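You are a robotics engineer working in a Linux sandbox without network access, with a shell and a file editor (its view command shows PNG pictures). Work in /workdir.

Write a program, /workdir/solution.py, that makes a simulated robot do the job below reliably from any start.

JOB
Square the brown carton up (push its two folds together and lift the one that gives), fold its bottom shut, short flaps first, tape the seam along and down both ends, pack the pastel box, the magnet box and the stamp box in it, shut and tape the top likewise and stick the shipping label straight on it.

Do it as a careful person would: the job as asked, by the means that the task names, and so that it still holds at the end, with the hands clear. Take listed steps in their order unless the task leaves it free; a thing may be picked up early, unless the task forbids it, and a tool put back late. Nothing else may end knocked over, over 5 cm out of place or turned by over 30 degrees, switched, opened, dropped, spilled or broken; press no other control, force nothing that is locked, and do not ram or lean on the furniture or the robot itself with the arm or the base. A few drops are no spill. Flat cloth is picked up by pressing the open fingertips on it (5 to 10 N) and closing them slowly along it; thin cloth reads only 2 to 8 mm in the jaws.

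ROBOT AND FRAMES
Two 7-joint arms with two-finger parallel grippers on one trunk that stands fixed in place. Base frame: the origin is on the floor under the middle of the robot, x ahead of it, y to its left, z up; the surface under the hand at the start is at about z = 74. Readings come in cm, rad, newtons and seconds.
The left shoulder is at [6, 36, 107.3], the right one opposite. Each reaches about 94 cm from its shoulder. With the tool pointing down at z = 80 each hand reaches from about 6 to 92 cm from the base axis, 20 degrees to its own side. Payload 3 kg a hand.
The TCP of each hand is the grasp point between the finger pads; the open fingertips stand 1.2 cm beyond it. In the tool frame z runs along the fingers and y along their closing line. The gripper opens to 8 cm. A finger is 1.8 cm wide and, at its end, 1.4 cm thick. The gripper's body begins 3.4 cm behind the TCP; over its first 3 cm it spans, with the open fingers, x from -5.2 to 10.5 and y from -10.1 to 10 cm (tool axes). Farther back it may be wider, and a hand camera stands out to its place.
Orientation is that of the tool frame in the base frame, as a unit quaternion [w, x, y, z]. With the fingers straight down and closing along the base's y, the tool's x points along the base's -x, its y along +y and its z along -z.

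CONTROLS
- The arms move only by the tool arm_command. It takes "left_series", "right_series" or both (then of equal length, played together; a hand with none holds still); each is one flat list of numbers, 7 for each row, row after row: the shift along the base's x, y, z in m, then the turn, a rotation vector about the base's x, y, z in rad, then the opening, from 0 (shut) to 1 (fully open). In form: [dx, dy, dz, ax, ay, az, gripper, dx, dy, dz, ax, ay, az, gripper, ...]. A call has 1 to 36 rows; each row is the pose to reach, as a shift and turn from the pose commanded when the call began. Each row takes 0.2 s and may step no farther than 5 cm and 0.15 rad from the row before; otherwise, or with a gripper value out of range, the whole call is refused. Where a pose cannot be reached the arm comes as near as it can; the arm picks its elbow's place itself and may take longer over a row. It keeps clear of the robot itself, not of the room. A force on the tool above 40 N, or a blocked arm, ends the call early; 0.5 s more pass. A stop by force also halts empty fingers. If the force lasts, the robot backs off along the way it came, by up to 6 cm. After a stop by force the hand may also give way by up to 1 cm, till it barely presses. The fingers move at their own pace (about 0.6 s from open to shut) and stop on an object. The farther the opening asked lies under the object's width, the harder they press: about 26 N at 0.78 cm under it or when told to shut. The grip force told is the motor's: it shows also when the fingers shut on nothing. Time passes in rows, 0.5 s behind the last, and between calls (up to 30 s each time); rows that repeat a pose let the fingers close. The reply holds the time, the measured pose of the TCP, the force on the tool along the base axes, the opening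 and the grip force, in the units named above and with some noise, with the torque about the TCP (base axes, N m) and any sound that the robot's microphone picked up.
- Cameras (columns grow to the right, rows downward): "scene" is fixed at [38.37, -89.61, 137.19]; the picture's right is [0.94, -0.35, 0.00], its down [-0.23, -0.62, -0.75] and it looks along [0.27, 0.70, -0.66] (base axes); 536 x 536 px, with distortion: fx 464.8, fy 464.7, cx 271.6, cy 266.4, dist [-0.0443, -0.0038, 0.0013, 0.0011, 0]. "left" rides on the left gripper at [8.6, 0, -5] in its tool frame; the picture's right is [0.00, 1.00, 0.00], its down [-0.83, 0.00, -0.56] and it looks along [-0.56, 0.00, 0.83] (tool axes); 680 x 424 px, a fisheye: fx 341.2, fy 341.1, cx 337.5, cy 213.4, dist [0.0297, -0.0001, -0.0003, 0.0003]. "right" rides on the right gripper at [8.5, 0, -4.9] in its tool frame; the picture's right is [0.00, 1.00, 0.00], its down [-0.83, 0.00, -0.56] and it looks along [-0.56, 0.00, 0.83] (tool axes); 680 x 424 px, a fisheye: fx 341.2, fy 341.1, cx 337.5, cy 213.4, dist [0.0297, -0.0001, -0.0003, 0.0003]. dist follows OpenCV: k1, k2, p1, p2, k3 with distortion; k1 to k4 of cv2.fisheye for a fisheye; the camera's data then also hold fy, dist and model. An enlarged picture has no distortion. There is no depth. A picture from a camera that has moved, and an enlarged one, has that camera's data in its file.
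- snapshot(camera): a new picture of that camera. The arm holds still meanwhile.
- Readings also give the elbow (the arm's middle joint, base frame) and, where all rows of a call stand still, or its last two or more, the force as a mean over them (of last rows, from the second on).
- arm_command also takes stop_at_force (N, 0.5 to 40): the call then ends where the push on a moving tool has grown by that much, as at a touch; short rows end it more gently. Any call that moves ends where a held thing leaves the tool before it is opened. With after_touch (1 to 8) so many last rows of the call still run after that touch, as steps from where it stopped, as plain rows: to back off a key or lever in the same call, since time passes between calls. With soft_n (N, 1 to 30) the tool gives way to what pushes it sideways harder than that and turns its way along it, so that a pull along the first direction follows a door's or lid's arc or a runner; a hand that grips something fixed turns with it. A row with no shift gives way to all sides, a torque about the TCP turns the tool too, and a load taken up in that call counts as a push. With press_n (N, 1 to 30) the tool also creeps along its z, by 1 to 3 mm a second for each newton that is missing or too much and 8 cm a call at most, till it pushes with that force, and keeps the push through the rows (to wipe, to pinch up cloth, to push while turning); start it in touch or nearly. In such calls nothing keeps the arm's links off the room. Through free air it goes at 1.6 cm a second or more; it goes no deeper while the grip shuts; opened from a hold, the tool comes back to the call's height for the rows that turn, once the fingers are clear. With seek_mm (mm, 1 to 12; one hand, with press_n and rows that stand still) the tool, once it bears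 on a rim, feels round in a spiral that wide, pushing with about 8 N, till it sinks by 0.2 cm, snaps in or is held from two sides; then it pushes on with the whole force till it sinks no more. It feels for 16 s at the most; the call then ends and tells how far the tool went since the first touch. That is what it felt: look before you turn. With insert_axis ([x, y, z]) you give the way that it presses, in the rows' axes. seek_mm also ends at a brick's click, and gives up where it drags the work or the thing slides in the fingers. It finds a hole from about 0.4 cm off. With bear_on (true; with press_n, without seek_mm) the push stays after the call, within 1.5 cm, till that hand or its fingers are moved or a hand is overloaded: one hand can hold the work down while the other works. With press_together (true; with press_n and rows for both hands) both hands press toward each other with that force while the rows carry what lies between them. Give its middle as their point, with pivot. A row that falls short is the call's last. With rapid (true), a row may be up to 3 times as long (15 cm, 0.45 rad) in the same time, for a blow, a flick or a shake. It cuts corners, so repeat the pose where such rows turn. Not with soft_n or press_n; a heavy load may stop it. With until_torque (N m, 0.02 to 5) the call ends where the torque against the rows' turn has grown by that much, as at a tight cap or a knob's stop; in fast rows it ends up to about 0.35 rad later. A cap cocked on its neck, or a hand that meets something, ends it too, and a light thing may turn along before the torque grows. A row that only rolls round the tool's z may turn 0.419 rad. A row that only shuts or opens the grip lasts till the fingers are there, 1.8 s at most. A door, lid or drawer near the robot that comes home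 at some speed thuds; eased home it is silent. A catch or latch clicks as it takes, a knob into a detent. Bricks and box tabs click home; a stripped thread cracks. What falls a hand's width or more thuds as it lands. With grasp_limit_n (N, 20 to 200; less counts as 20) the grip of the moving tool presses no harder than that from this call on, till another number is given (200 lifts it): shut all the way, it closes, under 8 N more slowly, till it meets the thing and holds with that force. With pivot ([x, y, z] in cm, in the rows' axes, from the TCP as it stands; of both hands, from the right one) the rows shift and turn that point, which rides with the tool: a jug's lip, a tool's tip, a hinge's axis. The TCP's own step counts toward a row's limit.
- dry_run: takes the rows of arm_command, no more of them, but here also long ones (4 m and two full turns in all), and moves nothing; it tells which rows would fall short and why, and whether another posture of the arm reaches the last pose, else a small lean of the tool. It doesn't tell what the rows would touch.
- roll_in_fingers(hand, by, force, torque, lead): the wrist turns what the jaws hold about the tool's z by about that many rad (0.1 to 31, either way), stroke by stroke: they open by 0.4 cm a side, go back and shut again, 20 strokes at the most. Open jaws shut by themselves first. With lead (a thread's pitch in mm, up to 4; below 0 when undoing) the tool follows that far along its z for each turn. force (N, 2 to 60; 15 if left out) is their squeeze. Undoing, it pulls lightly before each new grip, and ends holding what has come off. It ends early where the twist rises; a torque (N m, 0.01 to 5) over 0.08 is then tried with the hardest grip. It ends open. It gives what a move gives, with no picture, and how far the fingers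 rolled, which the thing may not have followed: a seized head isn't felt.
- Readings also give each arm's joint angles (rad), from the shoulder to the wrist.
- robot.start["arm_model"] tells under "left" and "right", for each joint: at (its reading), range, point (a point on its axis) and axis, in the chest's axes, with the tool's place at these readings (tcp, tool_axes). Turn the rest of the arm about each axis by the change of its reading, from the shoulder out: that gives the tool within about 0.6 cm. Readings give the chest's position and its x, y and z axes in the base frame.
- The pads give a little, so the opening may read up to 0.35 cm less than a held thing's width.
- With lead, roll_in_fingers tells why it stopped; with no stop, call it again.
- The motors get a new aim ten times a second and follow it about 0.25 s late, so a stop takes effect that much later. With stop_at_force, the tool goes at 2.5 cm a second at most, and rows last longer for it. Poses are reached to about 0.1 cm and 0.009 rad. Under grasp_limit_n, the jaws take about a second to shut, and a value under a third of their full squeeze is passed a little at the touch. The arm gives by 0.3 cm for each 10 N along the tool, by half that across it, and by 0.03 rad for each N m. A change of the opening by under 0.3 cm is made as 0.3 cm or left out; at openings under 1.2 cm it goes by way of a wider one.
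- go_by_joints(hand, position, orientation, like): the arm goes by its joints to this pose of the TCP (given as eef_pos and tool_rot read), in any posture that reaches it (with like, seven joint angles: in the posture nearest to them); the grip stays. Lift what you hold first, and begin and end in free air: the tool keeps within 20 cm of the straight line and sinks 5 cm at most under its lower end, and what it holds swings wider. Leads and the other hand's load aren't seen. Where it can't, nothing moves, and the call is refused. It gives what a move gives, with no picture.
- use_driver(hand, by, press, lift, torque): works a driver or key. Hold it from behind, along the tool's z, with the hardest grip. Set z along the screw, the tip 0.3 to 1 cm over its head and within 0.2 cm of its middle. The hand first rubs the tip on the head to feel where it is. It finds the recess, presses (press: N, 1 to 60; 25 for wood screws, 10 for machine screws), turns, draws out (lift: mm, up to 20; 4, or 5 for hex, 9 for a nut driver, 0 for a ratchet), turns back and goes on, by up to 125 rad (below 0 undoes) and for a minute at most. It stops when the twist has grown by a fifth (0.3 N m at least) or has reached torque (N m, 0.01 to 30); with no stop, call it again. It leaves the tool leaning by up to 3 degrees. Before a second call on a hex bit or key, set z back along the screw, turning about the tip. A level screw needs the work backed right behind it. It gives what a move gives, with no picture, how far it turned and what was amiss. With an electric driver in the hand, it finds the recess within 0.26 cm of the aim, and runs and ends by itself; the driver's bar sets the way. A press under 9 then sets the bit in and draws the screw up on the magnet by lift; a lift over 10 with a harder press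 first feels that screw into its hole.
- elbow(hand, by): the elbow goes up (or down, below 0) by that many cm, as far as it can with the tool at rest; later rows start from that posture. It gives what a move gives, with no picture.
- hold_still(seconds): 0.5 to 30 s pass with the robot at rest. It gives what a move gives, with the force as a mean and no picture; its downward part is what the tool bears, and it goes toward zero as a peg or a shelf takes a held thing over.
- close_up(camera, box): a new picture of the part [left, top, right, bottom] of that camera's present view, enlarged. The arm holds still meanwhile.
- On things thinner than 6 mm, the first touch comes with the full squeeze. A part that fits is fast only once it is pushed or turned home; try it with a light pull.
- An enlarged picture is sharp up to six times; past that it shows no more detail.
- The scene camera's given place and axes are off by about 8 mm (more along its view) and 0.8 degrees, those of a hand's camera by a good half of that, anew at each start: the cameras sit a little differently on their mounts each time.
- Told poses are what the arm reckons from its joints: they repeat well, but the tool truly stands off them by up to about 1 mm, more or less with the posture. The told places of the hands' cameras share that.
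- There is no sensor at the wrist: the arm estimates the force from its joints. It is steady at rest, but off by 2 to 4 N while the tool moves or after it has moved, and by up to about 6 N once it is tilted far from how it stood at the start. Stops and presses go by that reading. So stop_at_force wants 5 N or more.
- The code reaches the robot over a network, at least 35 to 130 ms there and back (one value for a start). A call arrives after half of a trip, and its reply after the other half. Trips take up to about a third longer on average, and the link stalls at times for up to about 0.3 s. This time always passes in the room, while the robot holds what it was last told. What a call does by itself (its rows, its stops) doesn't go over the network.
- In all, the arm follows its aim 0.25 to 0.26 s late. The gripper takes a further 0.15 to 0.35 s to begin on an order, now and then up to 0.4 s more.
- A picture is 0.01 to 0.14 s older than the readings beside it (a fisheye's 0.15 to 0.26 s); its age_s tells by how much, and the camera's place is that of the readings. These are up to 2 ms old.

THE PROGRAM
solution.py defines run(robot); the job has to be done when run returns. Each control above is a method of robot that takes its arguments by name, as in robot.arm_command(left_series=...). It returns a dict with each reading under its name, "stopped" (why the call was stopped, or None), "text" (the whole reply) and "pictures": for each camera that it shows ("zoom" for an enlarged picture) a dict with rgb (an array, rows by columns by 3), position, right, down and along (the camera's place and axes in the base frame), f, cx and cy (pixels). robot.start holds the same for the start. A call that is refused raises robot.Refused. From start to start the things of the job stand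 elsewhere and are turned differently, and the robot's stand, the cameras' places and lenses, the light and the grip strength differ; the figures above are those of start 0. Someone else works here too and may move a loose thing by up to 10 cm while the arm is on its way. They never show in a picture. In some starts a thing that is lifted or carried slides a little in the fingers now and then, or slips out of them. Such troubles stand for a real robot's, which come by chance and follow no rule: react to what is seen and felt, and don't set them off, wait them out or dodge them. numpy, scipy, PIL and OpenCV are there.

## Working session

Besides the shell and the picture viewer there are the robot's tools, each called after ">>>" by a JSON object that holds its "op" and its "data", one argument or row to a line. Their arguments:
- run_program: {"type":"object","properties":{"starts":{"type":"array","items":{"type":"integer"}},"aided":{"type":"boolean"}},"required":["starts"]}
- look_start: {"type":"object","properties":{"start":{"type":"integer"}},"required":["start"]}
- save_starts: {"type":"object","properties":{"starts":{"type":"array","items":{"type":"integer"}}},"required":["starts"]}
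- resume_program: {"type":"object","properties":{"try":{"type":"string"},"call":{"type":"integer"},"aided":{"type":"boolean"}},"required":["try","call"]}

Start 0 reads:
clock: 0.0
left_eef_pos: [62.84, 3.88, 100.38]
left_tool_rot: [0.0, 0.0, 1.0, 0.0]
left_contact_force: [0.0, 0.0, 0.0]
left_wrist_torque: [0.0, 0.0, 0.0]
left_gripper_width: 8.0
left_grasp_force: 0.1
left_joint angles: [0.447, 0.379, 0.077, 1.73, -0.033, 1.035, 0.536]
left_elbow: [23.12, 27.11, 133.59]
right_eef_pos: [56.03, -41.33, 103.28]
right_tool_rot: [0.0, 0.0, 1.0, 0.0]
right_contact_force: [0.0, 0.0, 0.0]
right_wrist_torque: [0.0, 0.0, 0.0]
right_gripper_width: 8.0
right_grasp_force: 0.1
right_joint angles: [-0.129, -0.089, 0.023, 2.278, 0.003, 0.953, -0.108]
right_elbow: [11.39, -36.49, 139.5]
chest position: [-0.02, 0.01, 107.3]
chest axes: [[1.0, 0.0004, 0.0], [-0.0004, 1.0, 0.0], [0.0, 0.0, 1.0]]
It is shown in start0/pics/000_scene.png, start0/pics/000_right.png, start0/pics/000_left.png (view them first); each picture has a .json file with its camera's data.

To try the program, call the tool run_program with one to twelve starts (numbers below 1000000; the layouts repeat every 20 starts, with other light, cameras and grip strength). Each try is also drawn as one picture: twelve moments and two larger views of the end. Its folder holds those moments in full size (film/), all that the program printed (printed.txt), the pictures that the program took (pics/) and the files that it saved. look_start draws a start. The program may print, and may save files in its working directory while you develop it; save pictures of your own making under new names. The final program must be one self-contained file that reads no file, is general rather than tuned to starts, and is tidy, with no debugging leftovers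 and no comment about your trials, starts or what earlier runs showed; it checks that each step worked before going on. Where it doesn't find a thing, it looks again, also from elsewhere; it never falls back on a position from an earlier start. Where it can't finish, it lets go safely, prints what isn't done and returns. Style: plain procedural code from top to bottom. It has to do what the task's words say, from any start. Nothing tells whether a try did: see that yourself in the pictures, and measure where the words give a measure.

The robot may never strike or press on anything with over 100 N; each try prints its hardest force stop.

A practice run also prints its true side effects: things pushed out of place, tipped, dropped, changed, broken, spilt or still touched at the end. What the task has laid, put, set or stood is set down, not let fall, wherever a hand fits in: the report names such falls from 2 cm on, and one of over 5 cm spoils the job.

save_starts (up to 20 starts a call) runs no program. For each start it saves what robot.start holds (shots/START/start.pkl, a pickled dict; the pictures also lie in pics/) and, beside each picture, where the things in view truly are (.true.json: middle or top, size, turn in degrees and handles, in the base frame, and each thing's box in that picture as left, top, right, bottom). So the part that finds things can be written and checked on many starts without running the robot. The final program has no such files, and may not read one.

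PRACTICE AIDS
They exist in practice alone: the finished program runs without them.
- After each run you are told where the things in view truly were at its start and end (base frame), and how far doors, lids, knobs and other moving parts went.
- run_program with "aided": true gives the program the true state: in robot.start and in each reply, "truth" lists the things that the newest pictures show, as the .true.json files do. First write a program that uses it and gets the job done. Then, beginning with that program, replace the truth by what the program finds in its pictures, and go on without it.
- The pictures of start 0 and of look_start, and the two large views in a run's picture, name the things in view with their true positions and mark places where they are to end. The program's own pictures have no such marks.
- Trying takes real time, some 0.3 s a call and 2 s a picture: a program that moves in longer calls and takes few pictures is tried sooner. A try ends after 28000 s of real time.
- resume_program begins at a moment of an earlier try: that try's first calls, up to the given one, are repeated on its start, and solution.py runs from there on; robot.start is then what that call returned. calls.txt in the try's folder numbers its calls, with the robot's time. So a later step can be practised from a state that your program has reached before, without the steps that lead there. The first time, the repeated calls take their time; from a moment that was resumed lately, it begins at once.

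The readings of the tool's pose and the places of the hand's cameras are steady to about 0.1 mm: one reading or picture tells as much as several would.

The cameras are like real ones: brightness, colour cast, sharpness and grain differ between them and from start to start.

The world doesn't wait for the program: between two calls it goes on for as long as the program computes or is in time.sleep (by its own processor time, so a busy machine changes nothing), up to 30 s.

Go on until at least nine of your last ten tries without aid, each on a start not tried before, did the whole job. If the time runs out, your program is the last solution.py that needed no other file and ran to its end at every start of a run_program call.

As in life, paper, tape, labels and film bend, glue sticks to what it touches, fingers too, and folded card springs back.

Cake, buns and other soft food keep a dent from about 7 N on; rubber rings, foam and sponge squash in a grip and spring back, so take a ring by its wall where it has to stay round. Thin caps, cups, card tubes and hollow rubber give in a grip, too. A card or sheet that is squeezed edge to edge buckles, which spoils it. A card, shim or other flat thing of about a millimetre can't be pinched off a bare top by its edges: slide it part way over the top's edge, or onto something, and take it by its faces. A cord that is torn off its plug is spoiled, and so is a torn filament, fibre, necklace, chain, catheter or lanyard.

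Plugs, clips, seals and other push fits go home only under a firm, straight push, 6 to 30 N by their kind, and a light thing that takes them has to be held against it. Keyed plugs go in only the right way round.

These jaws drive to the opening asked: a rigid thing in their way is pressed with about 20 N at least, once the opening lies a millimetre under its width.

```bash
cd /workdir; ls -laR . | head -50; cat start0/pics/*.json; nproc; free -g; python3 -c "import numpy, scipy, cv2, PIL; print(numpy.__version__, scipy.__version__, cv2.__version__, PIL.__version__)"; python3 --version
```

```text
.:
total 16
drwxr-xr-x  4 agent agent 4096 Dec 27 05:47 .
drwxr-xr-x 22 root  root  4096 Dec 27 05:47 ..
drwxr-xr-x  2 agent agent 4096 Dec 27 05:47 pics
drwxr-xr-x  3 agent agent 4096 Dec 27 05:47 start0

./pics:
total 8
drwxr-xr-x 2 agent agent 4096 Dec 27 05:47 .
drwxr-xr-x 4 agent agent 4096 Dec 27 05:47 ..

./start0:
total 12
drwxr-xr-x 3 agent agent 4096 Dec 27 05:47 .
drwxr-xr-x 4 agent agent 4096 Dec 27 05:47 ..
drwxr-xr-x 2 agent agent 4096 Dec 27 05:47 pics

./start0/pics:
total 1284
drwxr-xr-x 2 agent agent   4096 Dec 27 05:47 .
drwxr-xr-x 3 agent agent   4096 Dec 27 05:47 ..
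-rw-r--r-- 1 agent agent    269 Jan  1  1970 000_left.json
-rw-r--r-- 1 agent agent 418220 Jan  1  1970 000_left.png
-rw-r--r-- 1 agent agent    270 Jan  1  1970 000_right.json
-rw-r--r-- 1 agent agent 438980 Jan  1  1970 000_right.png
-rw-r--r-- 1 agent agent    274 Jan  1  1970 000_scene.json
-rw-r--r-- 1 agent agent 426240 Jan  1  1970 000_scene.png
{"position": [54.21, 3.87, 105.46], "right": [0.0005, 1.0, 0.0006], "down": [0.8277, -0.0008, 0.5611], "along": [0.5611, 0.0002, -0.8277], "f": 341.2, "cx": 337.5, "cy": 213.4, "fy": 341.1, "dist": [0.0297, -0.0001, -0.0003, 0.0003], "model": "fisheye", "age_s": 0.205}{"position": [47.33, -41.42, 108.3], "right": [0.0002, 1.0, 0.0004], "down": [0.8276, -0.0004, 0.5613], "along": [0.5613, 0.0002, -0.8276], "f": 341.2, "cx": 337.5, "cy": 213.4, "fy": 341.1, "dist": [0.0297, -0.0001, -0.0003, 0.0003], "model": "fisheye", "age_s": 0.201}{"position": [38.37, -89.61, 137.19], "right": [0.9351, -0.3544, 0.0], "down": [-0.2339, -0.6172, -0.7512], "along": [0.2662, 0.7025, -0.66], "f": 464.8, "cx": 271.6, "cy": 266.4, "fy": 464.7, "dist": [-0.0443, -0.0038, 0.0013, 0.0011, 0], "model": "radial", "age_s": 0.047}2
               total        used        free      shared  buff/cache   available
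Mem:               3           0           3           0           0           3
Swap:              0           0           0
2.3.5 1.16.1 4.12.0 12.3.0
Python 3.13.15
```

View /workdir/start0/pics/000_scene.png

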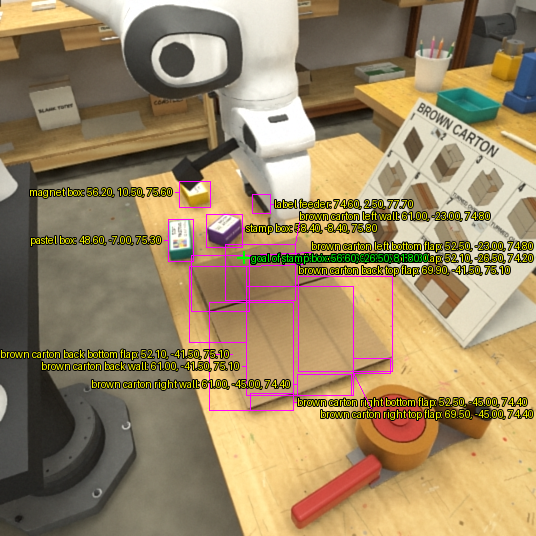

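View /workdir/start0/pics/000_left.png

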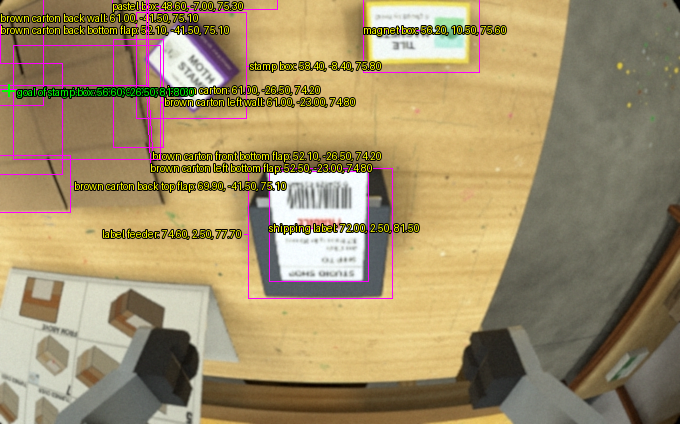

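View /workdir/start0/pics/000_right.png

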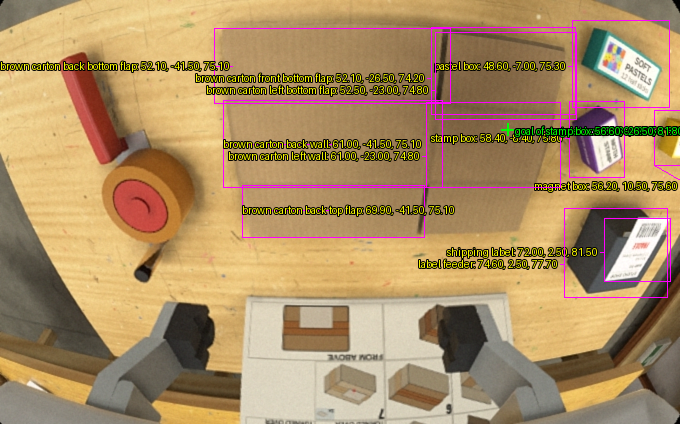

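>>> {"op": "save_starts", "data": {
  "starts": [0,1,2,3,4,5,6,7,8,9,10,11,12,13,14,15,16,17,18,19]
}}

```text
shots/0: start.pkl, pics/000_scene.true.json, pics/000_right.true.json, pics/000_left.true.json
shots/1: start.pkl, pics/000_scene.true.json, pics/000_right.true.json, pics/000_left.true.json
shots/2: start.pkl, pics/000_scene.true.json, pics/000_right.true.json, pics/000_left.true.json
shots/3: start.pkl, pics/000_scene.true.json, pics/000_right.true.json, pics/000_left.true.json
shots/4: start.pkl, pics/000_scene.true.json, pics/000_right.true.json, pics/000_left.true.json
shots/5: start.pkl, pics/000_scene.true.json, pics/000_right.true.json, pics/000_left.true.json
shots/6: start.pkl, pics/000_scene.true.json, pics/000_right.true.json, pics/000_left.true.json
shots/7: start.pkl, pics/000_scene.true.json, pics/000_right.true.json, pics/000_left.true.json
shots/8: start.pkl, pics/000_scene.true.json, pics/000_right.true.json, pics/000_left.true.json
shots/9: start.pkl, pics/000_scene.true.json, pics/000_right.true.json, pics/000_left.true.json
shots/10: start.pkl, pics/000_scene.true.json, pics/000_right.true.json, pics/000_left.true.json
shots/11: start.pkl, pics/000_scene.true.json, pics/000_right.true.json, pics/000_left.true.json
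shots/12: start.pkl, pics/000_scene.true.json, pics/000_right.true.json, pics/000_left.true.json
shots/13: start.pkl, pics/000_scene.true.json, pics/000_right.true.json, pics/000_left.true.json
shots/14: start.pkl, pics/000_scene.true.json, pics/000_right.true.json, pics/000_left.true.json
shots/15: start.pkl, pics/000_scene.true.json, pics/000_right.true.json, pics/000_left.true.json
shots/16: start.pkl, pics/000_scene.true.json, pics/000_right.true.json, pics/000_left.true.json
shots/17: start.pkl, pics/000_scene.true.json, pics/000_right.true.json, pics/000_left.true.json
shots/18: start.pkl, pics/000_scene.true.json, pics/000_right.true.json, pics/000_left.true.json
shots/19: start.pkl, pics/000_scene.true.json, pics/000_right.true.json, pics/000_left.true.json
```

```bash
cd /workdir; python3 -c "
import json
d=json.load(open('shots/0/pics/000_scene.true.json'))
print(type(d))
for t in (d if isinstance(d,list) else d.items()): print(json.dumps(t))
import pickle
s=pickle.load(open('shots/0/start.pkl','rb'))
for k,v in s.items():
    if k=='pictures':
        for c,p in v.items(): print(c, list(p.keys()))
    else: print(k, v)
"
```

```text
<class 'dict'>
["time_s", 0.0]
["things", [{"name": "brown carton", "centre": [61.0, -26.5, 74.2], "size": [22.0, 10.1, 0.4], "yaw": -90.0, "tilt": 0, "foot_top_z": [74.0, 74.3]}, {"name": "pastel box", "centre": [48.6, -7.0, 75.3], "size": [11.0, 4.8, 2.6], "yaw": 79.0, "tilt": 0, "foot_top_z": [74.0, 76.6], "box": [168, 219, 193, 261]}, {"name": "brown carton inside", "top": [56.6, -26.5, 81.8], "size": [20.8, 13.8], "yaw": -90.0}, {"name": "magnet box", "centre": [56.2, 10.5, 75.6], "size": [8.2, 5.0, 3.2], "yaw": -86.0, "tilt": 0, "foot_top_z": [74.0, 77.2], "box": [179, 181, 210, 207]}, {"name": "stamp box", "centre": [58.4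, -8.4, 75.8], "size": [6.6, 4.6, 3.6], "yaw": 36.0, "tilt": 0, "foot_top_z": [74.0, 77.6], "box": [206, 214, 242, 247]}, {"name": "shipping label", "centre": [72.0, 2.5, 81.5], "size": [7.6, 11.4, 0.0], "yaw": -90.0, "tilt": 0, "foot_top_z": [81.4, 81.6]}, {"name": "label feeder", "centre": [74.6, 2.5, 77.7], "size": [12.0, 11.8, 7.5], "yaw": -90.0, "tilt": 0, "foot_top_z": [74.0, 81.5], "box": [252, 194, 270, 213]}, {"name": "brown carton back bottom flap", "centre": [52.1, -41.5, 75.1], "handles": [[49.2, -45.0, 75.1]], "moves": "turns", "axis": [0.0, -1.0, 0.0], "pivot": [56.0, -41.5, 75.1], "now": 0.0, "shut_open": [90.0, 0.0], "box": [209, 302, 293, 410]}, {"name": "brown carton back wall", "centre": [61.0, -41.5, 75.1], "moves": "turns", "axis": [-1.0, 0.0, 0.0], "pivot": [61.0, -52.5, 74.9], "now": 178.0, "shut_open": [90.0, 0.0], "box": [246, 286, 353, 395]}, {"name": "brown carton right bottom flap", "centre": [52.5, -45.0, 74.4], "handles": [[49.5, -42.6, 74.4]], "moves": "turns", "axis": [0.0, 1.0, -0.03], "pivot": [56.3, -45.0, 74.4], "now": -0.0, "shut_open": [90.0, 0.0], "box": [250, 393, 293, 410]}, {"name": "brown carton right wall", "centre": [61.0, -45.0, 74.4], "moves": "turns", "axis": [-1.0, 0.0, 0.0], "pivot": [61.0, -37.5, 74.3], "now": 2.0, "shut_open": [90.0, 0.0], "box": [297, 374, 351, 395]}, {"name": "brown carton back top flap", "centre": [69.9, -41.5, 75.1], "handles": [[72.9, -41.5, 75.1]], "moves": "turns", "axis": [0.0, 1.0, 0.0], "pivot": [66.1, -41.5, 75.1], "now": 0.0, "shut_open": [90.0, 0.0], "box": [298, 276, 392, 371]}, {"name": "brown carton right top flap", "centre": [69.5, -45.0, 74.4], "handles": [[72.5, -45.0, 74.4]], "moves": "turns", "axis": [0.0, -1.0, 0.03], "pivot": [65.7, -45.0, 74.4], "now": -0.0, "shut_open": [90.0, 0.0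], "box": [353, 358, 390, 373]}, {"name": "brown carton front bottom flap", "centre": [52.1, -26.5, 74.2], "handles": [[49.1, -22.9, 74.2]], "moves": "turns", "axis": [0.0, 1.0, 0.0], "pivot": [55.9, -26.5, 74.2], "now": 0.0, "shut_open": [90.0, 0.0], "box": [189, 266, 246, 342]}, {"name": "brown carton left bottom flap", "centre": [52.5, -23.0, 74.8], "handles": [[49.5, -25.4, 74.9]], "moves": "turns", "axis": [0.0, -1.0, 0.03], "pivot": [56.3, -23.0, 74.8], "now": 0.0, "shut_open": [90.0, 0.0], "box": [191, 255, 249, 311]}, {"name": "brown carton left wall", "centre": [61.0, -23.0, 74.8], "moves": "turns", "axis": [-1.0, 0.0, 0.0], "pivot": [61.0, -30.5, 74.9], "now": 2.0, "shut_open": [90.0, 0.0], "box": [225, 244, 295, 300]}]]
stopped None
text clock: 0.0
left_eef_pos: [62.84, 3.88, 100.38]
left_tool_rot: [0.0, 0.0, 1.0, 0.0]
left_contact_force: [0.0, 0.0, 0.0]
left_wrist_torque: [0.0, 0.0, 0.0]
left_gripper_width: 8.0
left_grasp_force: 0.1
left_joint angles: [0.447, 0.379, 0.077, 1.73, -0.033, 1.035, 0.536]
left_elbow: [23.12, 27.11, 133.59]
right_eef_pos: [56.03, -41.33, 103.28]
right_tool_rot: [0.0, 0.0, 1.0, 0.0]
right_contact_force: [0.0, 0.0, 0.0]
right_wrist_torque: [0.0, 0.0, 0.0]
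right_gripper_width: 8.0
right_grasp_force: 0.1
right_joint angles: [-0.129, -0.089, 0.023, 2.278, 0.003, 0.953, -0.108]
right_elbow: [11.39, -36.49, 139.5]
chest position: [-0.02, 0.01, 107.3]
chest axes: [[1.0, 0.0004, 0.0], [-0.0004, 1.0, 0.0], [0.0, 0.0, 1.0]]
clock 0.0
left_eef_pos [62.84, 3.88, 100.38]
left_tool_rot [0.0, 0.0, 1.0, 0.0]
left_contact_force [0.0, 0.0, 0.0]
left_wrist_torque [0.0, 0.0, 0.0]
left_gripper_width 8.0
left_grasp_force 0.1
left_joint angles [0.447, 0.379, 0.077, 1.73, -0.033, 1.035, 0.536]
left_elbow [23.12, 27.11, 133.59]
right_eef_pos [56.03, -41.33, 103.28]
right_tool_rot [0.0, 0.0, 1.0, 0.0]
right_contact_force [0.0, 0.0, 0.0]
right_wrist_torque [0.0, 0.0, 0.0]
right_gripper_width 8.0
right_grasp_force 0.1
right_joint angles [-0.129, -0.089, 0.023, 2.278, 0.003, 0.953, -0.108]
right_elbow [11.39, -36.49, 139.5]
chest position [-0.02, 0.01, 107.3]
chest axes [[1.0, 0.0004, 0.0], [-0.0004, 1.0, 0.0], [0.0, 0.0, 1.0]]
scene ['position', 'right', 'down', 'along', 'f', 'cx', 'cy', 'fy', 'dist', 'model', 'age_s', 'rgb']
right ['position', 'right', 'down', 'along', 'f', 'cx', 'cy', 'fy', 'dist', 'model', 'age_s', 'rgb']
left ['position', 'right', 'down', 'along', 'f', 'cx', 'cy', 'fy', 'dist', 'model', 'age_s', 'rgb']
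arm_model {'left': {'at': [0.44611, 0.37804, 0.07749, 1.73049, -0.03351, 1.03463, 0.53529], 'range': [[-2.86234, 2.86234], [-1.72788, 1.72788], [-2.86234, 2.86234], [0.10472, 3.03687], [-2.86234, 2.86234], [-0.57596, 3.12414], [-3.64774, 2.07694]], 'point': [[6.0, 36.0, 0.0], [6.0, 36.0, 0.0], [16.52, 30.97, 29.37], [23.14, 27.09, 26.33], [55.3, 8.34, 13.79], [55.3, 8.34, 13.79], [62.86, 3.86, 3.09]], 'axis': [[0.0, 0.0, -1.0], [0.4315, 0.9021, 0.0], [-0.333, 0.1593, -0.9294], [0.4952, 0.8683, -0.0286], [-0.7393, 0.4384, 0.5111], [0.5102, 0.8601, 0.0002], [0.0001, -0.0003, 1.0]], 'slides': [False, False, False, False, False, False, False], 'tcp': [62.86, 3.86, -6.91], 'tool_axes': [[-1.0, 0.0, 0.0001], [0.0, 1.0, 0.0003], [-0.0001, 0.0003, -1.0]]}, 'right': {'at': [-0.13003, -0.08901, 0.02304, 2.27783, 0.00297, 0.95295, -0.10891], 'range': [[-2.86234, 2.86234], [-1.72788, 1.72788], [-2.86234, 2.86234], [0.10472, 3.03687], [-2.86234, 2.86234], [-0.57596, 3.12414], [-3.64774, 2.07694]], 'point': [[6.0, -36.0, 0.0], [6.0, -36.0, 0.0], [3.21, -35.64, 31.47], [11.38, -36.51, 32.21], [47.25, -40.39, 16.68], [47.25, -40.39, 16.68], [56.0, -41.35, 5.98]], 'axis': [[0.0, 0.0, 1.0], [0.1296, 0.9916, 0.0], [-0.0882, 0.0115, 0.996], [0.1068, 0.9943, -0.0021], [0.8102, -0.0882, -0.5794], [0.1085, 0.9941, 0.0003], [-0.0001, 0.0004, -1.0]], 'slides': [False, False, False, False, False, False, False], 'tcp': [56.0, -41.34, -4.02], 'tool_axes': [[-1.0, -0.0002, 0.0001], [-0.0002, 1.0, 0.0004], [-0.0001, 0.0004, -1.0]]}}
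```

```bash
cd /workdir; python3 -c "
from PIL import Image
ims=[Image.open(f'shots/{i}/pics/000_scene.png') for i in range(20)]
W=Image.new('RGB',(5*400,4*400))
for i,im in enumerate(ims): W.paste(im.resize((400,400)),((i%5)*400,(i//5)*400))
W.save('pics/all_scene.png')
"
```

```text
(no output)
```

View /workdir/pics/all_scene.png

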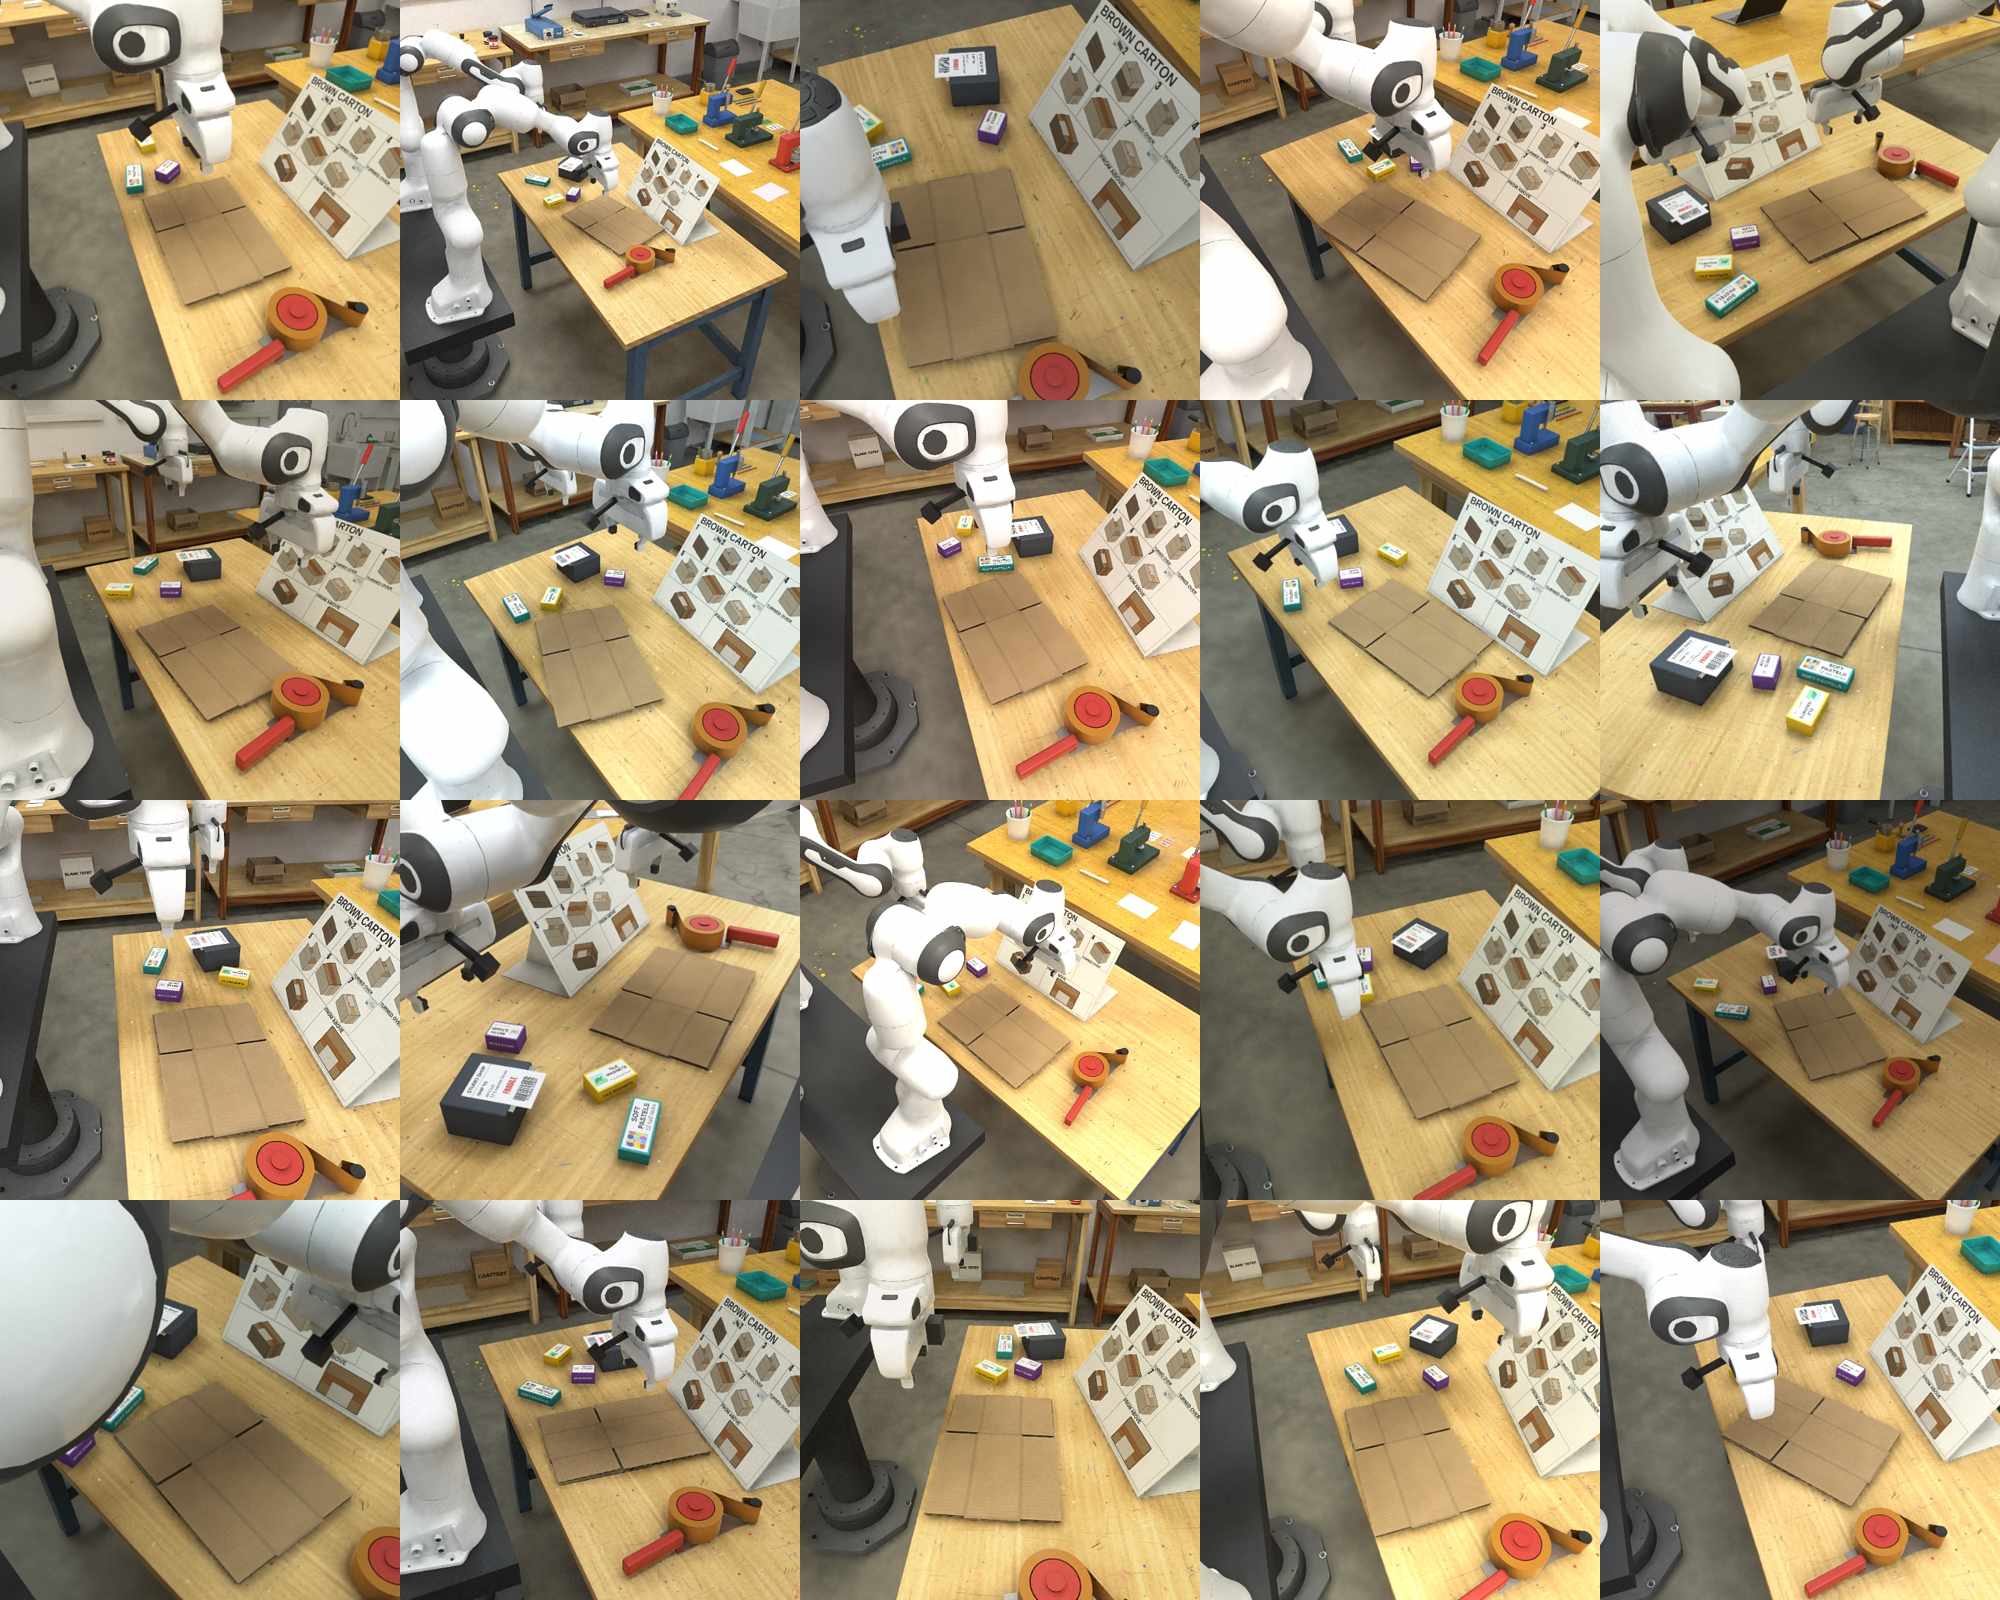

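```bash
cd /workdir; python3 -c "
import json,pickle
for i in range(20):
    T={}
    for c in ['scene','left','right']:
        for t in json.load(open(f'shots/{i}/pics/000_{c}.true.json'))['things']: T[t['name']]=t
    s=pickle.load(open(f'shots/{i}/start.pkl','rb'))
    out=f'{i} '
    for n in ['brown carton','tape gun','pastel box','magnet box','stamp box','shipping label','label feeder']:
        if n in T: out+=f\"{n.split()[0]}{T[n]['centre'][:2]}@{T[n]['yaw']:.0f} \"
    print(out)
    if i<3: print([ (k,T[k].get('size')) for k in T if 'size' in T[k]])
    print('   ', T['brown carton']['centre'][2], T['brown carton']['size'], s['pictures']['scene']['position'], s['left_eef_pos'], s['right_eef_pos'], [k for k in T if 'carton' not in k and k not in ['pastel box','magnet box','stamp box','shipping label','label feeder']])
"
```

```text
0 brown[61.0, -26.5]@-90 pastel[48.6, -7.0]@79 magnet[56.2, 10.5]@-86 stamp[58.4, -8.4]@36 shipping[72.0, 2.5]@-90 label[74.6, 2.5]@-90 
[('brown carton', [22.0, 10.1, 0.4]), ('pastel box', [11.0, 4.8, 2.6]), ('brown carton inside', [20.8, 13.8]), ('magnet box', [8.2, 5.0, 3.2]), ('stamp box', [6.6, 4.6, 3.6]), ('shipping label', [7.6, 11.4, 0.0]), ('label feeder', [12.0, 11.8, 7.5])]
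    74.2 [22.0, 10.1, 0.4] [ 38.37 -89.61 137.19] [62.84, 3.88, 100.38] [56.03, -41.33, 103.28] []
1 brown[68.6, -13.9]@-77 pastel[55.9, 23.8]@-50 magnet[55.1, 3.6]@3 stamp[64.9, 4.0]@-136 shipping[71.9, 20.2]@-59 label[74.1, 21.6]@-59 
[('brown carton', [22.0, 10.1, 0.4]), ('pastel box', [11.0, 4.8, 2.6]), ('brown carton inside', [20.8, 13.8]), ('magnet box', [8.2, 5.0, 3.2]), ('stamp box', [6.6, 4.6, 3.6]), ('shipping label', [7.6, 11.4, 0.0]), ('red tape gun', [30.7, 12.5, 5.8]), ('label feeder', [12.0, 11.8, 7.5])]
    74.2 [22.0, 10.1, 0.4] [ -17.53 -170.84  200.96] [55.69, 20.89, 104.65] [57.48, -33.69, 103.05] ['red tape gun']
2 brown[66.5, -19.9]@-98 pastel[56.4, 0.9]@-178 magnet[54.5, 11.5]@116 stamp[80.7, -0.2]@51 shipping[78.7, 15.3]@-106 label[81.2, 14.5]@-106 
[('brown carton', [22.0, 10.1, 0.4]), ('pastel box', [11.0, 4.8, 2.6]), ('brown carton inside', [20.8, 13.8]), ('magnet box', [8.2, 5.0, 3.2]), ('stamp box', [6.6, 4.6, 3.6]), ('shipping label', [7.6, 11.4, 0.0]), ('label feeder', [12.0, 11.8, 7.5]), ('red tape gun', [30.7, 12.5, 5.8])]
    74.2 [22.0, 10.1, 0.4] [ 58.16 -67.6  155.39] [65.87, 18.61, 106.37] [52.25, -36.68, 101.13] ['red tape gun']
3 brown[46.0, -14.9]@-78 pastel[57.1, 16.8]@81 magnet[59.1, 1.0]@179 stamp[70.8, -4.2]@145 shipping[69.0, 11.2]@-93 label[71.6, 11.0]@-93 
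    74.2 [22.0, 10.1, 0.4] [  8.18 -72.21 146.17] [60.02, 20.16, 98.39] [48.05, -25.58, 99.72] []
4 brown[50.3, -26.0]@-95 pastel[39.7, 5.7]@102 magnet[49.2, 4.9]@59 stamp[53.9, -6.0]@-112 shipping[66.7, 3.5]@-85 label[69.2, 3.7]@-85 
    74.2 [22.0, 10.1, 0.4] [-29.31  37.92 156.99] [56.28, 3.52, 99.64] [51.83, -33.8, 99.03] []
5 brown[44.4, -17.1]@-86 pastel[47.3, 29.1]@-138 magnet[33.0, 13.7]@149 stamp[47.8, 6.9]@152 shipping[60.6, 16.4]@-102 label[63.2, 15.9]@-102 
    74.2 [22.0, 10.1, 0.4] [ 12.48 -82.38 128.92] [57.74, 23.86, 103.08] [61.48, -29.41, 99.14] ['red tape gun']
6 brown[45.4, -12.0]@-110 pastel[35.2, 10.2]@-95 magnet[46.0, 6.9]@-137 stamp[68.7, 3.5]@-47 shipping[59.5, 16.7]@-89 label[62.1, 16.8]@-89 
    74.2 [22.0, 10.1, 0.4] [  8.43 -71.3  146.4 ] [62.29, 26.89, 98.74] [53.01, -19.26, 107.38] []
7 brown[57.1, -17.6]@-83 pastel[62.3, -0.2]@-12 magnet[58.1, 22.9]@68 stamp[50.0, 12.1]@-159 shipping[73.7, 6.7]@-95 
    74.2 [22.0, 10.1, 0.4] [ 40.7  -76.83 142.97] [63.45, 20.66, 108.1] [53.13, -25.38, 105.55] []
8 brown[66.4, -23.8]@-80 pastel[49.0, -0.8]@-114 magnet[82.3, -2.8]@-77 stamp[66.1, -5.0]@-25 shipping[68.6, 13.4]@-100 
    74.2 [22.0, 10.1, 0.4] [  11.79 -105.75  171.52] [41.7, 58.09, 102.78] [44.79, -26.17, 102.94] []
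9 brown[48.6, -16.7]@-102 pastel[40.9, 2.9]@172 magnet[41.7, 13.3]@80 stamp[52.5, 6.2]@-83 shipping[63.8, 10.7]@-97 label[66.4, 10.4]@-97 
    74.2 [22.0, 10.1, 0.4] [ 29.4   57.39 131.04] [66.82, 14.87, 98.19] [57.1, -27.66, 101.33] []
10 brown[58.3, -29.0]@-91 pastel[49.4, 5.3]@70 magnet[69.8, -8.0]@-27 stamp[51.1, -11.0]@-20 shipping[64.3, 4.0]@-84 label[66.9, 4.2]@-84 
    74.2 [22.0, 10.1, 0.4] [ 42.52 -92.55 136.52] [66.19, 11.58, 101.6] [48.25, -33.37, 108.36] []
11 brown[44.5, -14.1]@-85 pastel[34.7, 15.0]@-73 magnet[44.2, 8.7]@-115 stamp[67.4, 9.9]@20 shipping[54.9, 23.4]@-70 label[57.3, 24.3]@-70 
    74.2 [22.0, 10.1, 0.4] [ 11.88  62.23 138.66] [63.31, 24.19, 97.64] [57.97, -26.94, 98.75] ['red tape gun']
12 brown[45.3, -21.1]@-91 pastel[35.9, 8.7]@-77 magnet[46.0, -1.3]@80 stamp[59.0, -2.4]@85 shipping[51.2, 12.8]@-90 label[53.8, 12.8]@-90 
    74.2 [22.0, 10.1, 0.4] [-29.96 -98.91 205.82] [40.79, 4.65, 105.53] [55.97, -33.68, 100.72] []
13 brown[72.3, -10.7]@-87 pastel[53.5, 16.7]@-91 magnet[62.1, 5.8]@-101 stamp[66.2, 17.4]@73 shipping[80.3, 14.7]@-61 label[82.6, 15.9]@-61 
    74.2 [22.0, 10.1, 0.4] [ 38.66 -93.6  166.34] [54.53, 18.52, 98.06] [50.96, -18.69, 97.86] []
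14 pastel[48.2, -6.4]@127 magnet[49.4, 10.3]@-50 stamp[66.1, -4.4]@-118 shipping[78.3, 1.8]@-121 Traceback (most recent call last):
  File "<string>", line 13, in <module>
    print('   ', T['brown carton']['centre'][2], T['brown carton']['size'], s['pictures']['scene']['position'], s['left_eef_pos'], s['right_eef_pos'], [k for k in T if 'carton' not in k and k not in ['pastel box','magnet box','stamp box','shipping label','label feeder']])
                 ~^^^^^^^^^^^^^^^^
KeyError: 'brown carton'
```

```bash
cd /workdir; python3 -c "
import json,pickle
for i in range(20):
    T={}
    for c in ['scene','left','right']:
        for t in json.load(open(f'shots/{i}/pics/000_{c}.true.json'))['things']: T[t['name']]=t
    if i==1: print(list(T.keys()))
    for k in T:
        if 'gun' in k: print(i,json.dumps(T[k]))
    if i>=14: print(i,[(n.split()[0],T[n]['centre'],T[n].get('yaw')) for n in ['brown carton','brown carton back wall','pastel box','magnet box','stamp box','shipping label'] if n in T])
"
cat > solution.py <<'EOF'
import numpy as np
def run(robot):
    print(list(robot.start.keys()))
    for t in robot.start.get('truth',[]): print(t)
    r=robot.close_up(camera='scene', box=[340,90,536,350])
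    r=robot.close_up(camera='scene', box=[380,100,536,230])
    r=robot.close_up(camera='scene', box=[360,170,520,330])
    r=robot.close_up(camera='scene', box=[280,360,500,536])
    r=robot.close_up(camera='right', box=[40,40,240,300])
    r=robot.close_up(camera='left', box=[230,150,410,310])
    print(r['text'])
    print({k:(v if k!='rgb' else v.shape) for k,v in r['pictures']['zoom'].items()})
    print([m for m in dir(robot) if not m.startswith('_')])
EOF
```

```text
['brown carton', 'pastel box', 'brown carton inside', 'magnet box', 'stamp box', 'shipping label', 'brown carton back bottom flap', 'brown carton right bottom flap', 'red tape gun', 'brown carton back wall', 'label feeder', 'brown carton front bottom flap', 'brown carton left bottom flap', 'brown carton back top flap', 'brown carton left wall', 'brown carton front top flap']
1 {"name": "red tape gun", "centre": [62.9, -50.6, 76.9], "size": [30.7, 12.5, 5.8], "yaw": 10.0, "tilt": 0, "foot_top_z": [74.0, 79.8], "handles": [[54.0, -53.9, 76.9]], "box": [88, 4, 261, 284]}
2 {"name": "red tape gun", "centre": [67.9, -55.6, 76.9], "size": [30.7, 12.5, 5.8], "yaw": 10.0, "tilt": 0, "foot_top_z": [74.0, 79.8], "handles": [[59.0, -58.9, 76.9]], "box": [99, 111, 242, 313]}
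5 {"name": "red tape gun", "centre": [47.9, -50.6, 76.9], "size": [30.7, 12.5, 5.8], "yaw": 10.0, "tilt": 0, "foot_top_z": [74.0, 79.8], "handles": [[39.0, -53.9, 76.9]], "box": [-58, -179, 230, 185]}
11 {"name": "red tape gun", "centre": [47.9, -50.6, 76.9], "size": [30.7, 12.5, 5.8], "yaw": 10.0, "tilt": 0, "foot_top_z": [74.0, 79.8], "handles": [[39.0, -53.9, 76.9]], "box": [-64, -178, 221, 202]}
14 {"name": "red tape gun", "centre": [62.9, -65.6, 76.9], "size": [30.7, 12.5, 5.8], "yaw": 10.0, "tilt": 0, "foot_top_z": [74.0, 79.8], "handles": [[54.0, -68.9, 76.9]], "box": [51, 43, 205, 290]}
14 [('brown', [63.0, -41.1, 75.1], None), ('pastel', [48.2, -6.4, 75.3], 127.0), ('magnet', [49.4, 10.3, 75.6], -50.0), ('stamp', [66.1, -4.4, 75.8], -118.0), ('shipping', [78.3, 1.8, 81.5], -121.0)]
15 {"name": "red tape gun", "centre": [52.9, -50.6, 76.9], "size": [30.7, 12.5, 5.8], "yaw": 10.0, "tilt": 0, "foot_top_z": [74.0, 79.8], "handles": [[44.0, -53.9, 76.9]], "box": [-12, -164, 255, 192]}
15 [('brown', [54.5, -10.6, 74.2], -96.0), ('brown', [52.9, -25.5, 75.1], None), ('pastel', [48.1, 6.3, 75.3], 16.0), ('magnet', [45.4, 15.9, 75.6], 89.0), ('stamp', [36.0, 3.7, 75.8], 16.0), ('shipping', [66.5, 16.9, 81.5], -75.0)]
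16 {"name": "red tape gun", "centre": [47.9, -55.6, 76.9], "size": [30.7, 12.5, 5.8], "yaw": 10.0, "tilt": 0, "foot_top_z": [74.0, 79.8], "handles": [[39.0, -58.9, 76.9]], "box": [-24, -82, 209, 274]}
16 [('brown', [42.2, -21.8, 74.2], -7.0), ('brown', [57.1, -23.7, 75.1], None), ('pastel', [36.4, 0.9, 75.3], -51.0), ('magnet', [47.5, 17.6, 75.6], 38.0), ('stamp', [50.7, 4.5, 75.8], -24.0), ('shipping', [60.1, 10.9, 81.5], -96.0)]
17 [('brown', [61.3, -25.1, 74.2], -91.0), ('brown', [61.1, -40.1, 75.1], None), ('pastel', [60.7, 10.0, 75.3], -90.0), ('magnet', [57.4, -4.8, 75.6], 146.0), ('stamp', [67.8, -2.8, 75.8], -30.0), ('shipping', [69.3, 10.1, 81.5], -79.0)]
18 [('brown', [51.7, -7.2, 74.2], -95.0), ('brown', [50.4, -22.1, 75.1], None), ('pastel', [47.6, 14.7, 75.3], -78.0), ('magnet', [58.6, 22.7, 75.6], 5.0), ('stamp', [68.0, 6.3, 75.8], 104.0), ('shipping', [72.7, 21.8, 81.5], -55.0)]
19 {"name": "red tape gun", "centre": [62.9, -60.6, 76.9], "size": [30.7, 12.5, 5.8], "yaw": 10.0, "tilt": 0, "foot_top_z": [74.0, 79.8], "handles": [[54.0, -63.9, 76.9]], "box": [97, 112, 227, 308]}
19 [('brown', [58.3, -21.7, 74.2], -52.0), ('brown', [67.5, -33.5, 75.1], None), ('pastel', [58.0, 13.3, 75.3], -16.0), ('magnet', [53.3, -1.8, 75.6], 17.0), ('stamp', [80.0, -11.6, 75.8], 124.0), ('shipping', [77.4, 8.8, 81.5], -97.0)]
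```

>>> {"op": "run_program", "data": {
  "starts": [0],
  "aided": true
}}

```text
start 0: the program ran to its end; ended at 1 s after 6 calls; force stops 0; side effects: none; picture: runs/002_start0/film.png
truly, at the start (base frame, cm): brown carton middle [61.0, -26.5, 74.2], turned -90.0 degrees; pastel box middle [48.6, -7.0, 75.3], turned 79.0 degrees; brown carton inside top [56.6, -26.5, 81.8], turned -90.0 degrees; magnet box middle [56.2, 10.5, 75.6], turned -86.0 degrees; stamp box middle [58.4, -8.4, 75.8], turned 36.0 degrees; shipping label middle [72.0, 2.5, 81.5], turned -90.0 degrees; label feeder middle [74.6, 2.5, 77.7], turned -90.0 degrees; brown carton back bottom flap middle [52.1, -41.5, 75.1], turned to 0.0 degrees (shut 90.0, open 0.0); brown carton back wall middle [61.0, -41.5, 75.1], turned to 178.0 degrees (shut 90.0, open 0.0); brown carton right bottom flap middle [52.5, -45.0, 74.4], turned to -0.0 degrees (shut 90.0, open 0.0); brown carton right wall middle [61.0, -45.0, 74.4], turned to 2.0 degrees (shut 90.0, open 0.0); brown carton back top flap middle [69.9, -41.5, 75.1], turned to 0.0 degrees (shut 90.0, open 0.0); brown carton right top flap middle [69.5, -45.0, 74.4], turned to -0.0 degrees (shut 90.0, open 0.0); brown carton front bottom flap middle [52.1, -26.5, 74.2], turned to 0.0 degrees (shut 90.0, open 0.0); brown carton left bottom flap middle [52.5, -23.0, 74.8], turned to 0.0 degrees (shut 90.0, open 0.0); brown carton left wall middle [61.0, -23.0, 74.8], turned to 2.0 degrees (shut 90.0, open 0.0)
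truly, at the end (base frame, cm): brown carton middle [61.0, -26.5, 74.2], turned -90.0 degrees; pastel box middle [48.6, -7.0, 75.3], turned 79.0 degrees; brown carton inside top [56.6, -26.5, 81.8], turned -90.0 degrees; magnet box middle [56.2, 10.5, 75.6], turned -86.0 degrees; stamp box middle [58.4, -8.4, 75.8], turned 36.0 degrees; shipping label middle [72.0, 2.5, 81.5], turned -90.0 degrees; label feeder middle [74.6, 2.5, 77.7], turned -90.0 degrees; brown carton back bottom flap middle [52.1, -41.5, 75.1], turned to 0.0 degrees (shut 90.0, open 0.0); brown carton back wall middle [61.0, -41.5, 75.1], turned to 178.0 degrees (shut 90.0, open 0.0); brown carton right bottom flap middle [52.5, -45.0, 74.4], turned to -0.0 degrees (shut 90.0, open 0.0); brown carton right wall middle [61.0, -45.0, 74.4], turned to 2.0 degrees (shut 90.0, open 0.0); brown carton back top flap middle [69.9, -41.5, 75.1], turned to 0.0 degrees (shut 90.0, open 0.0); brown carton right top flap middle [69.5, -45.0, 74.4], turned to -0.0 degrees (shut 90.0, open 0.0); brown carton front bottom flap middle [52.1, -26.5, 74.2], turned to 0.0 degrees (shut 90.0, open 0.0); brown carton left bottom flap middle [52.5, -23.0, 74.8], turned to 0.0 degrees (shut 90.0, open 0.0); brown carton left wall middle [61.0, -23.0, 74.8], turned to 2.0 degrees (shut 90.0, open 0.0)
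truly, parts that move: brown carton back bottom flap turns from 90 (shut) to 0 (open) degrees: 0 at the start, 0 to 0 on the way, 0 at the end; brown carton back wall turns from 90 (shut) to 0 (open) degrees: 178 at the start, 178 to 178 on the way, 178 at the end; brown carton right bottom flap turns from 90 (shut) to 0 (open) degrees: -0 at the start, -0 to -0 on the way, -0 at the end; brown carton right wall turns from 90 (shut) to 0 (open) degrees: 2 at the start, 2 to 2 on the way, 2 at the end; brown carton back top flap turns from 90 (shut) to 0 (open) degrees: 0 at the start, 0 to 0 on the way, 0 at the end; brown carton right top flap turns from 90 (shut) to 0 (open) degrees: -0 at the start, -0 to -0 on the way, -0 at the end; brown carton front bottom flap turns from 90 (shut) to 0 (open) degrees: 0 at the start, 0 to 0 on the way, 0 at the end; brown carton left bottom flap turns from 90 (shut) to 0 (open) degrees: 0 at the start, 0 to 0 on the way, 0 at the end
 3.6], 'yaw': 36.0, 'tilt': 0, 'foot_top_z': [74.0, 77.6]}
{'name': 'shipping label', 'centre': [72.0, 2.5, 81.5], 'size': [7.6, 11.4, 0.0], 'yaw': -90.0, 'tilt': 0, 'foot_top_z': [81.4, 81.6]}
{'name': 'label feeder', 'centre': [74.6, 2.5, 77.7], 'size': [12.0, 11.8, 7.5], 'yaw': -90.0, 'tilt': 0, 'foot_top_z': [74.0, 81.5]}
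{'name': 'brown carton back bottom flap', 'centre': [52.1, -41.5, 75.1], 'handles': [[49.2, -45.0, 75.1]], 'moves': 'turns', 'axis': [0.0, -1.0, 0.0], 'pivot': [56.0, -41.5, 75.1], 'now': 0.0, 'shut_open': [90.0, 0.0]}
{'name': 'brown carton back wall', 'centre': [61.0, -41.5, 75.1], 'moves': 'turns', 'axis': [-1.0, 0.0, 0.0], 'pivot': [61.0, -52.5, 74.9], 'now': 178.0, 'shut_open': [90.0, 0.0]}
{'name': 'brown carton right bottom flap', 'centre': [52.5, -45.0, 74.4], 'handles': [[49.5, -42.6, 74.4]], 'moves': 'turns', 'axis': [0.0, 1.0, -0.03], 'pivot': [56.3, -45.0, 74.4], 'now': -0.0, 'shut_open': [90.0, 0.0]}
{'name': 'brown carton right wall', 'centre': [61.0, -45.0, 74.4], 'moves': 'turns', 'axis': [-1.0, 0.0, 0.0], 'pivot': [61.0, -37.5, 74.3], 'now': 2.0, 'shut_open': [90.0, 0.0]}
{'name': 'brown carton back top flap', 'centre': [69.9, -41.5, 75.1], 'handles': [[72.9, -41.5, 75.1]], 'moves': 'turns', 'axis': [0.0, 1.0, 0.0], 'pivot': [66.1, -41.5, 75.1], 'now': 0.0, 'shut_open': [90.0, 0.0]}
{'name': 'brown carton right top flap', 'centre': [69.5, -45.0, 74.4], 'handles': [[72.5, -45.0, 74.4]], 'moves': 'turns', 'axis': [0.0, -1.0, 0.03], 'pivot': [65.7, -45.0, 74.4], 'now': -0.0, 'shut_open': [90.0, 0.0]}
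{'name': 'brown carton front bottom flap', 'centre': [52.1, -26.5, 74.2], 'handles': [[49.1, -22.9, 74.2]], 'moves': 'turns', 'axis': [0.0, 1.0, 0.0], 'pivot': [55.9, -26.5, 74.2], 'now': 0.0, 'shut_open': [90.0, 0.0]}
{'name': 'brown carton left bottom flap', 'centre': [52.5, -23.0, 74.8], 'handles': [[49.5, -25.4, 74.9]], 'moves': 'turns', 'axis': [0.0, -1.0, 0.03], 'pivot': [56.3, -23.0, 74.8], 'now': 0.0, 'shut_open': [90.0, 0.0]}
{'name': 'brown carton left wall', 'centre': [61.0, -23.0, 74.8], 'moves': 'turns', 'axis': [-1.0, 0.0, 0.0], 'pivot': [61.0, -30.5, 74.9], 'now': 2.0, 'shut_open': [90.0, 0.0]}
3.60 times; it has an f, cx and cy of its own
{'position': array([ 54.22,   3.85, 105.45]), 'right': array([1.e-03, 1.e+00, 7.e-04]), 'down': array([ 0.8277, -0.0012,  0.5611]), 'along': array([ 0.5611,  0.    , -0.8277]), 'f': 1227.5, 'cx': 408.9, 'cy': 274.9, 'age_s': 0.207, 'rgb': (680, 680, 3)}
['Refused', 'start']
```

```bash
cd /workdir; ls -R runs/002_start0 | head -40; cat runs/002_start0/calls.txt; python3 -c "
from PIL import Image
import glob
fs=sorted(glob.glob('runs/002_start0/pics/*zoom*.png'))
print(fs)
ims=[Image.open(f) for f in fs]
print([i.size for i in ims])
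W=Image.new('RGB',(3*680,2*680))
for i,im in enumerate(ims): W.paste(im,((i%3)*680,(i//3)*680))
W.save('pics/m.png')
"
```

```text
runs/002_start0:
calls.txt
film
film.png
pics
printed.txt
solution.py

runs/002_start0/film:
00_0s.png
01_0s.png
02_0s.png
03_0s.png
04_0s.png
05_0s.png
06_1s.png
07_1s.png
08_1s.png
09_1s.png
10_1s.png
11_1s.png

runs/002_start0/pics:
000_left.json
000_left.png
000_right.json
000_right.png
000_scene.json
000_scene.png
001_zoom.json
001_zoom.png
002_zoom.json
002_zoom.png
003_zoom.json
003_zoom.png
004_zoom.json
004_zoom.png
005_zoom.json
005_zoom.png
006_zoom.json
1 0.1 s close_up
2 0.2 s close_up
3 0.3 s close_up
4 0.4 s close_up
5 0.5 s close_up
6 0.6 s close_up
['runs/002_start0/pics/001_zoom.png', 'runs/002_start0/pics/002_zoom.png', 'runs/002_start0/pics/003_zoom.png', 'runs/002_start0/pics/004_zoom.png', 'runs/002_start0/pics/005_zoom.png', 'runs/002_start0/pics/006_zoom.png']
[(536, 536), (536, 536), (536, 536), (536, 536), (680, 680), (680, 680)]
```

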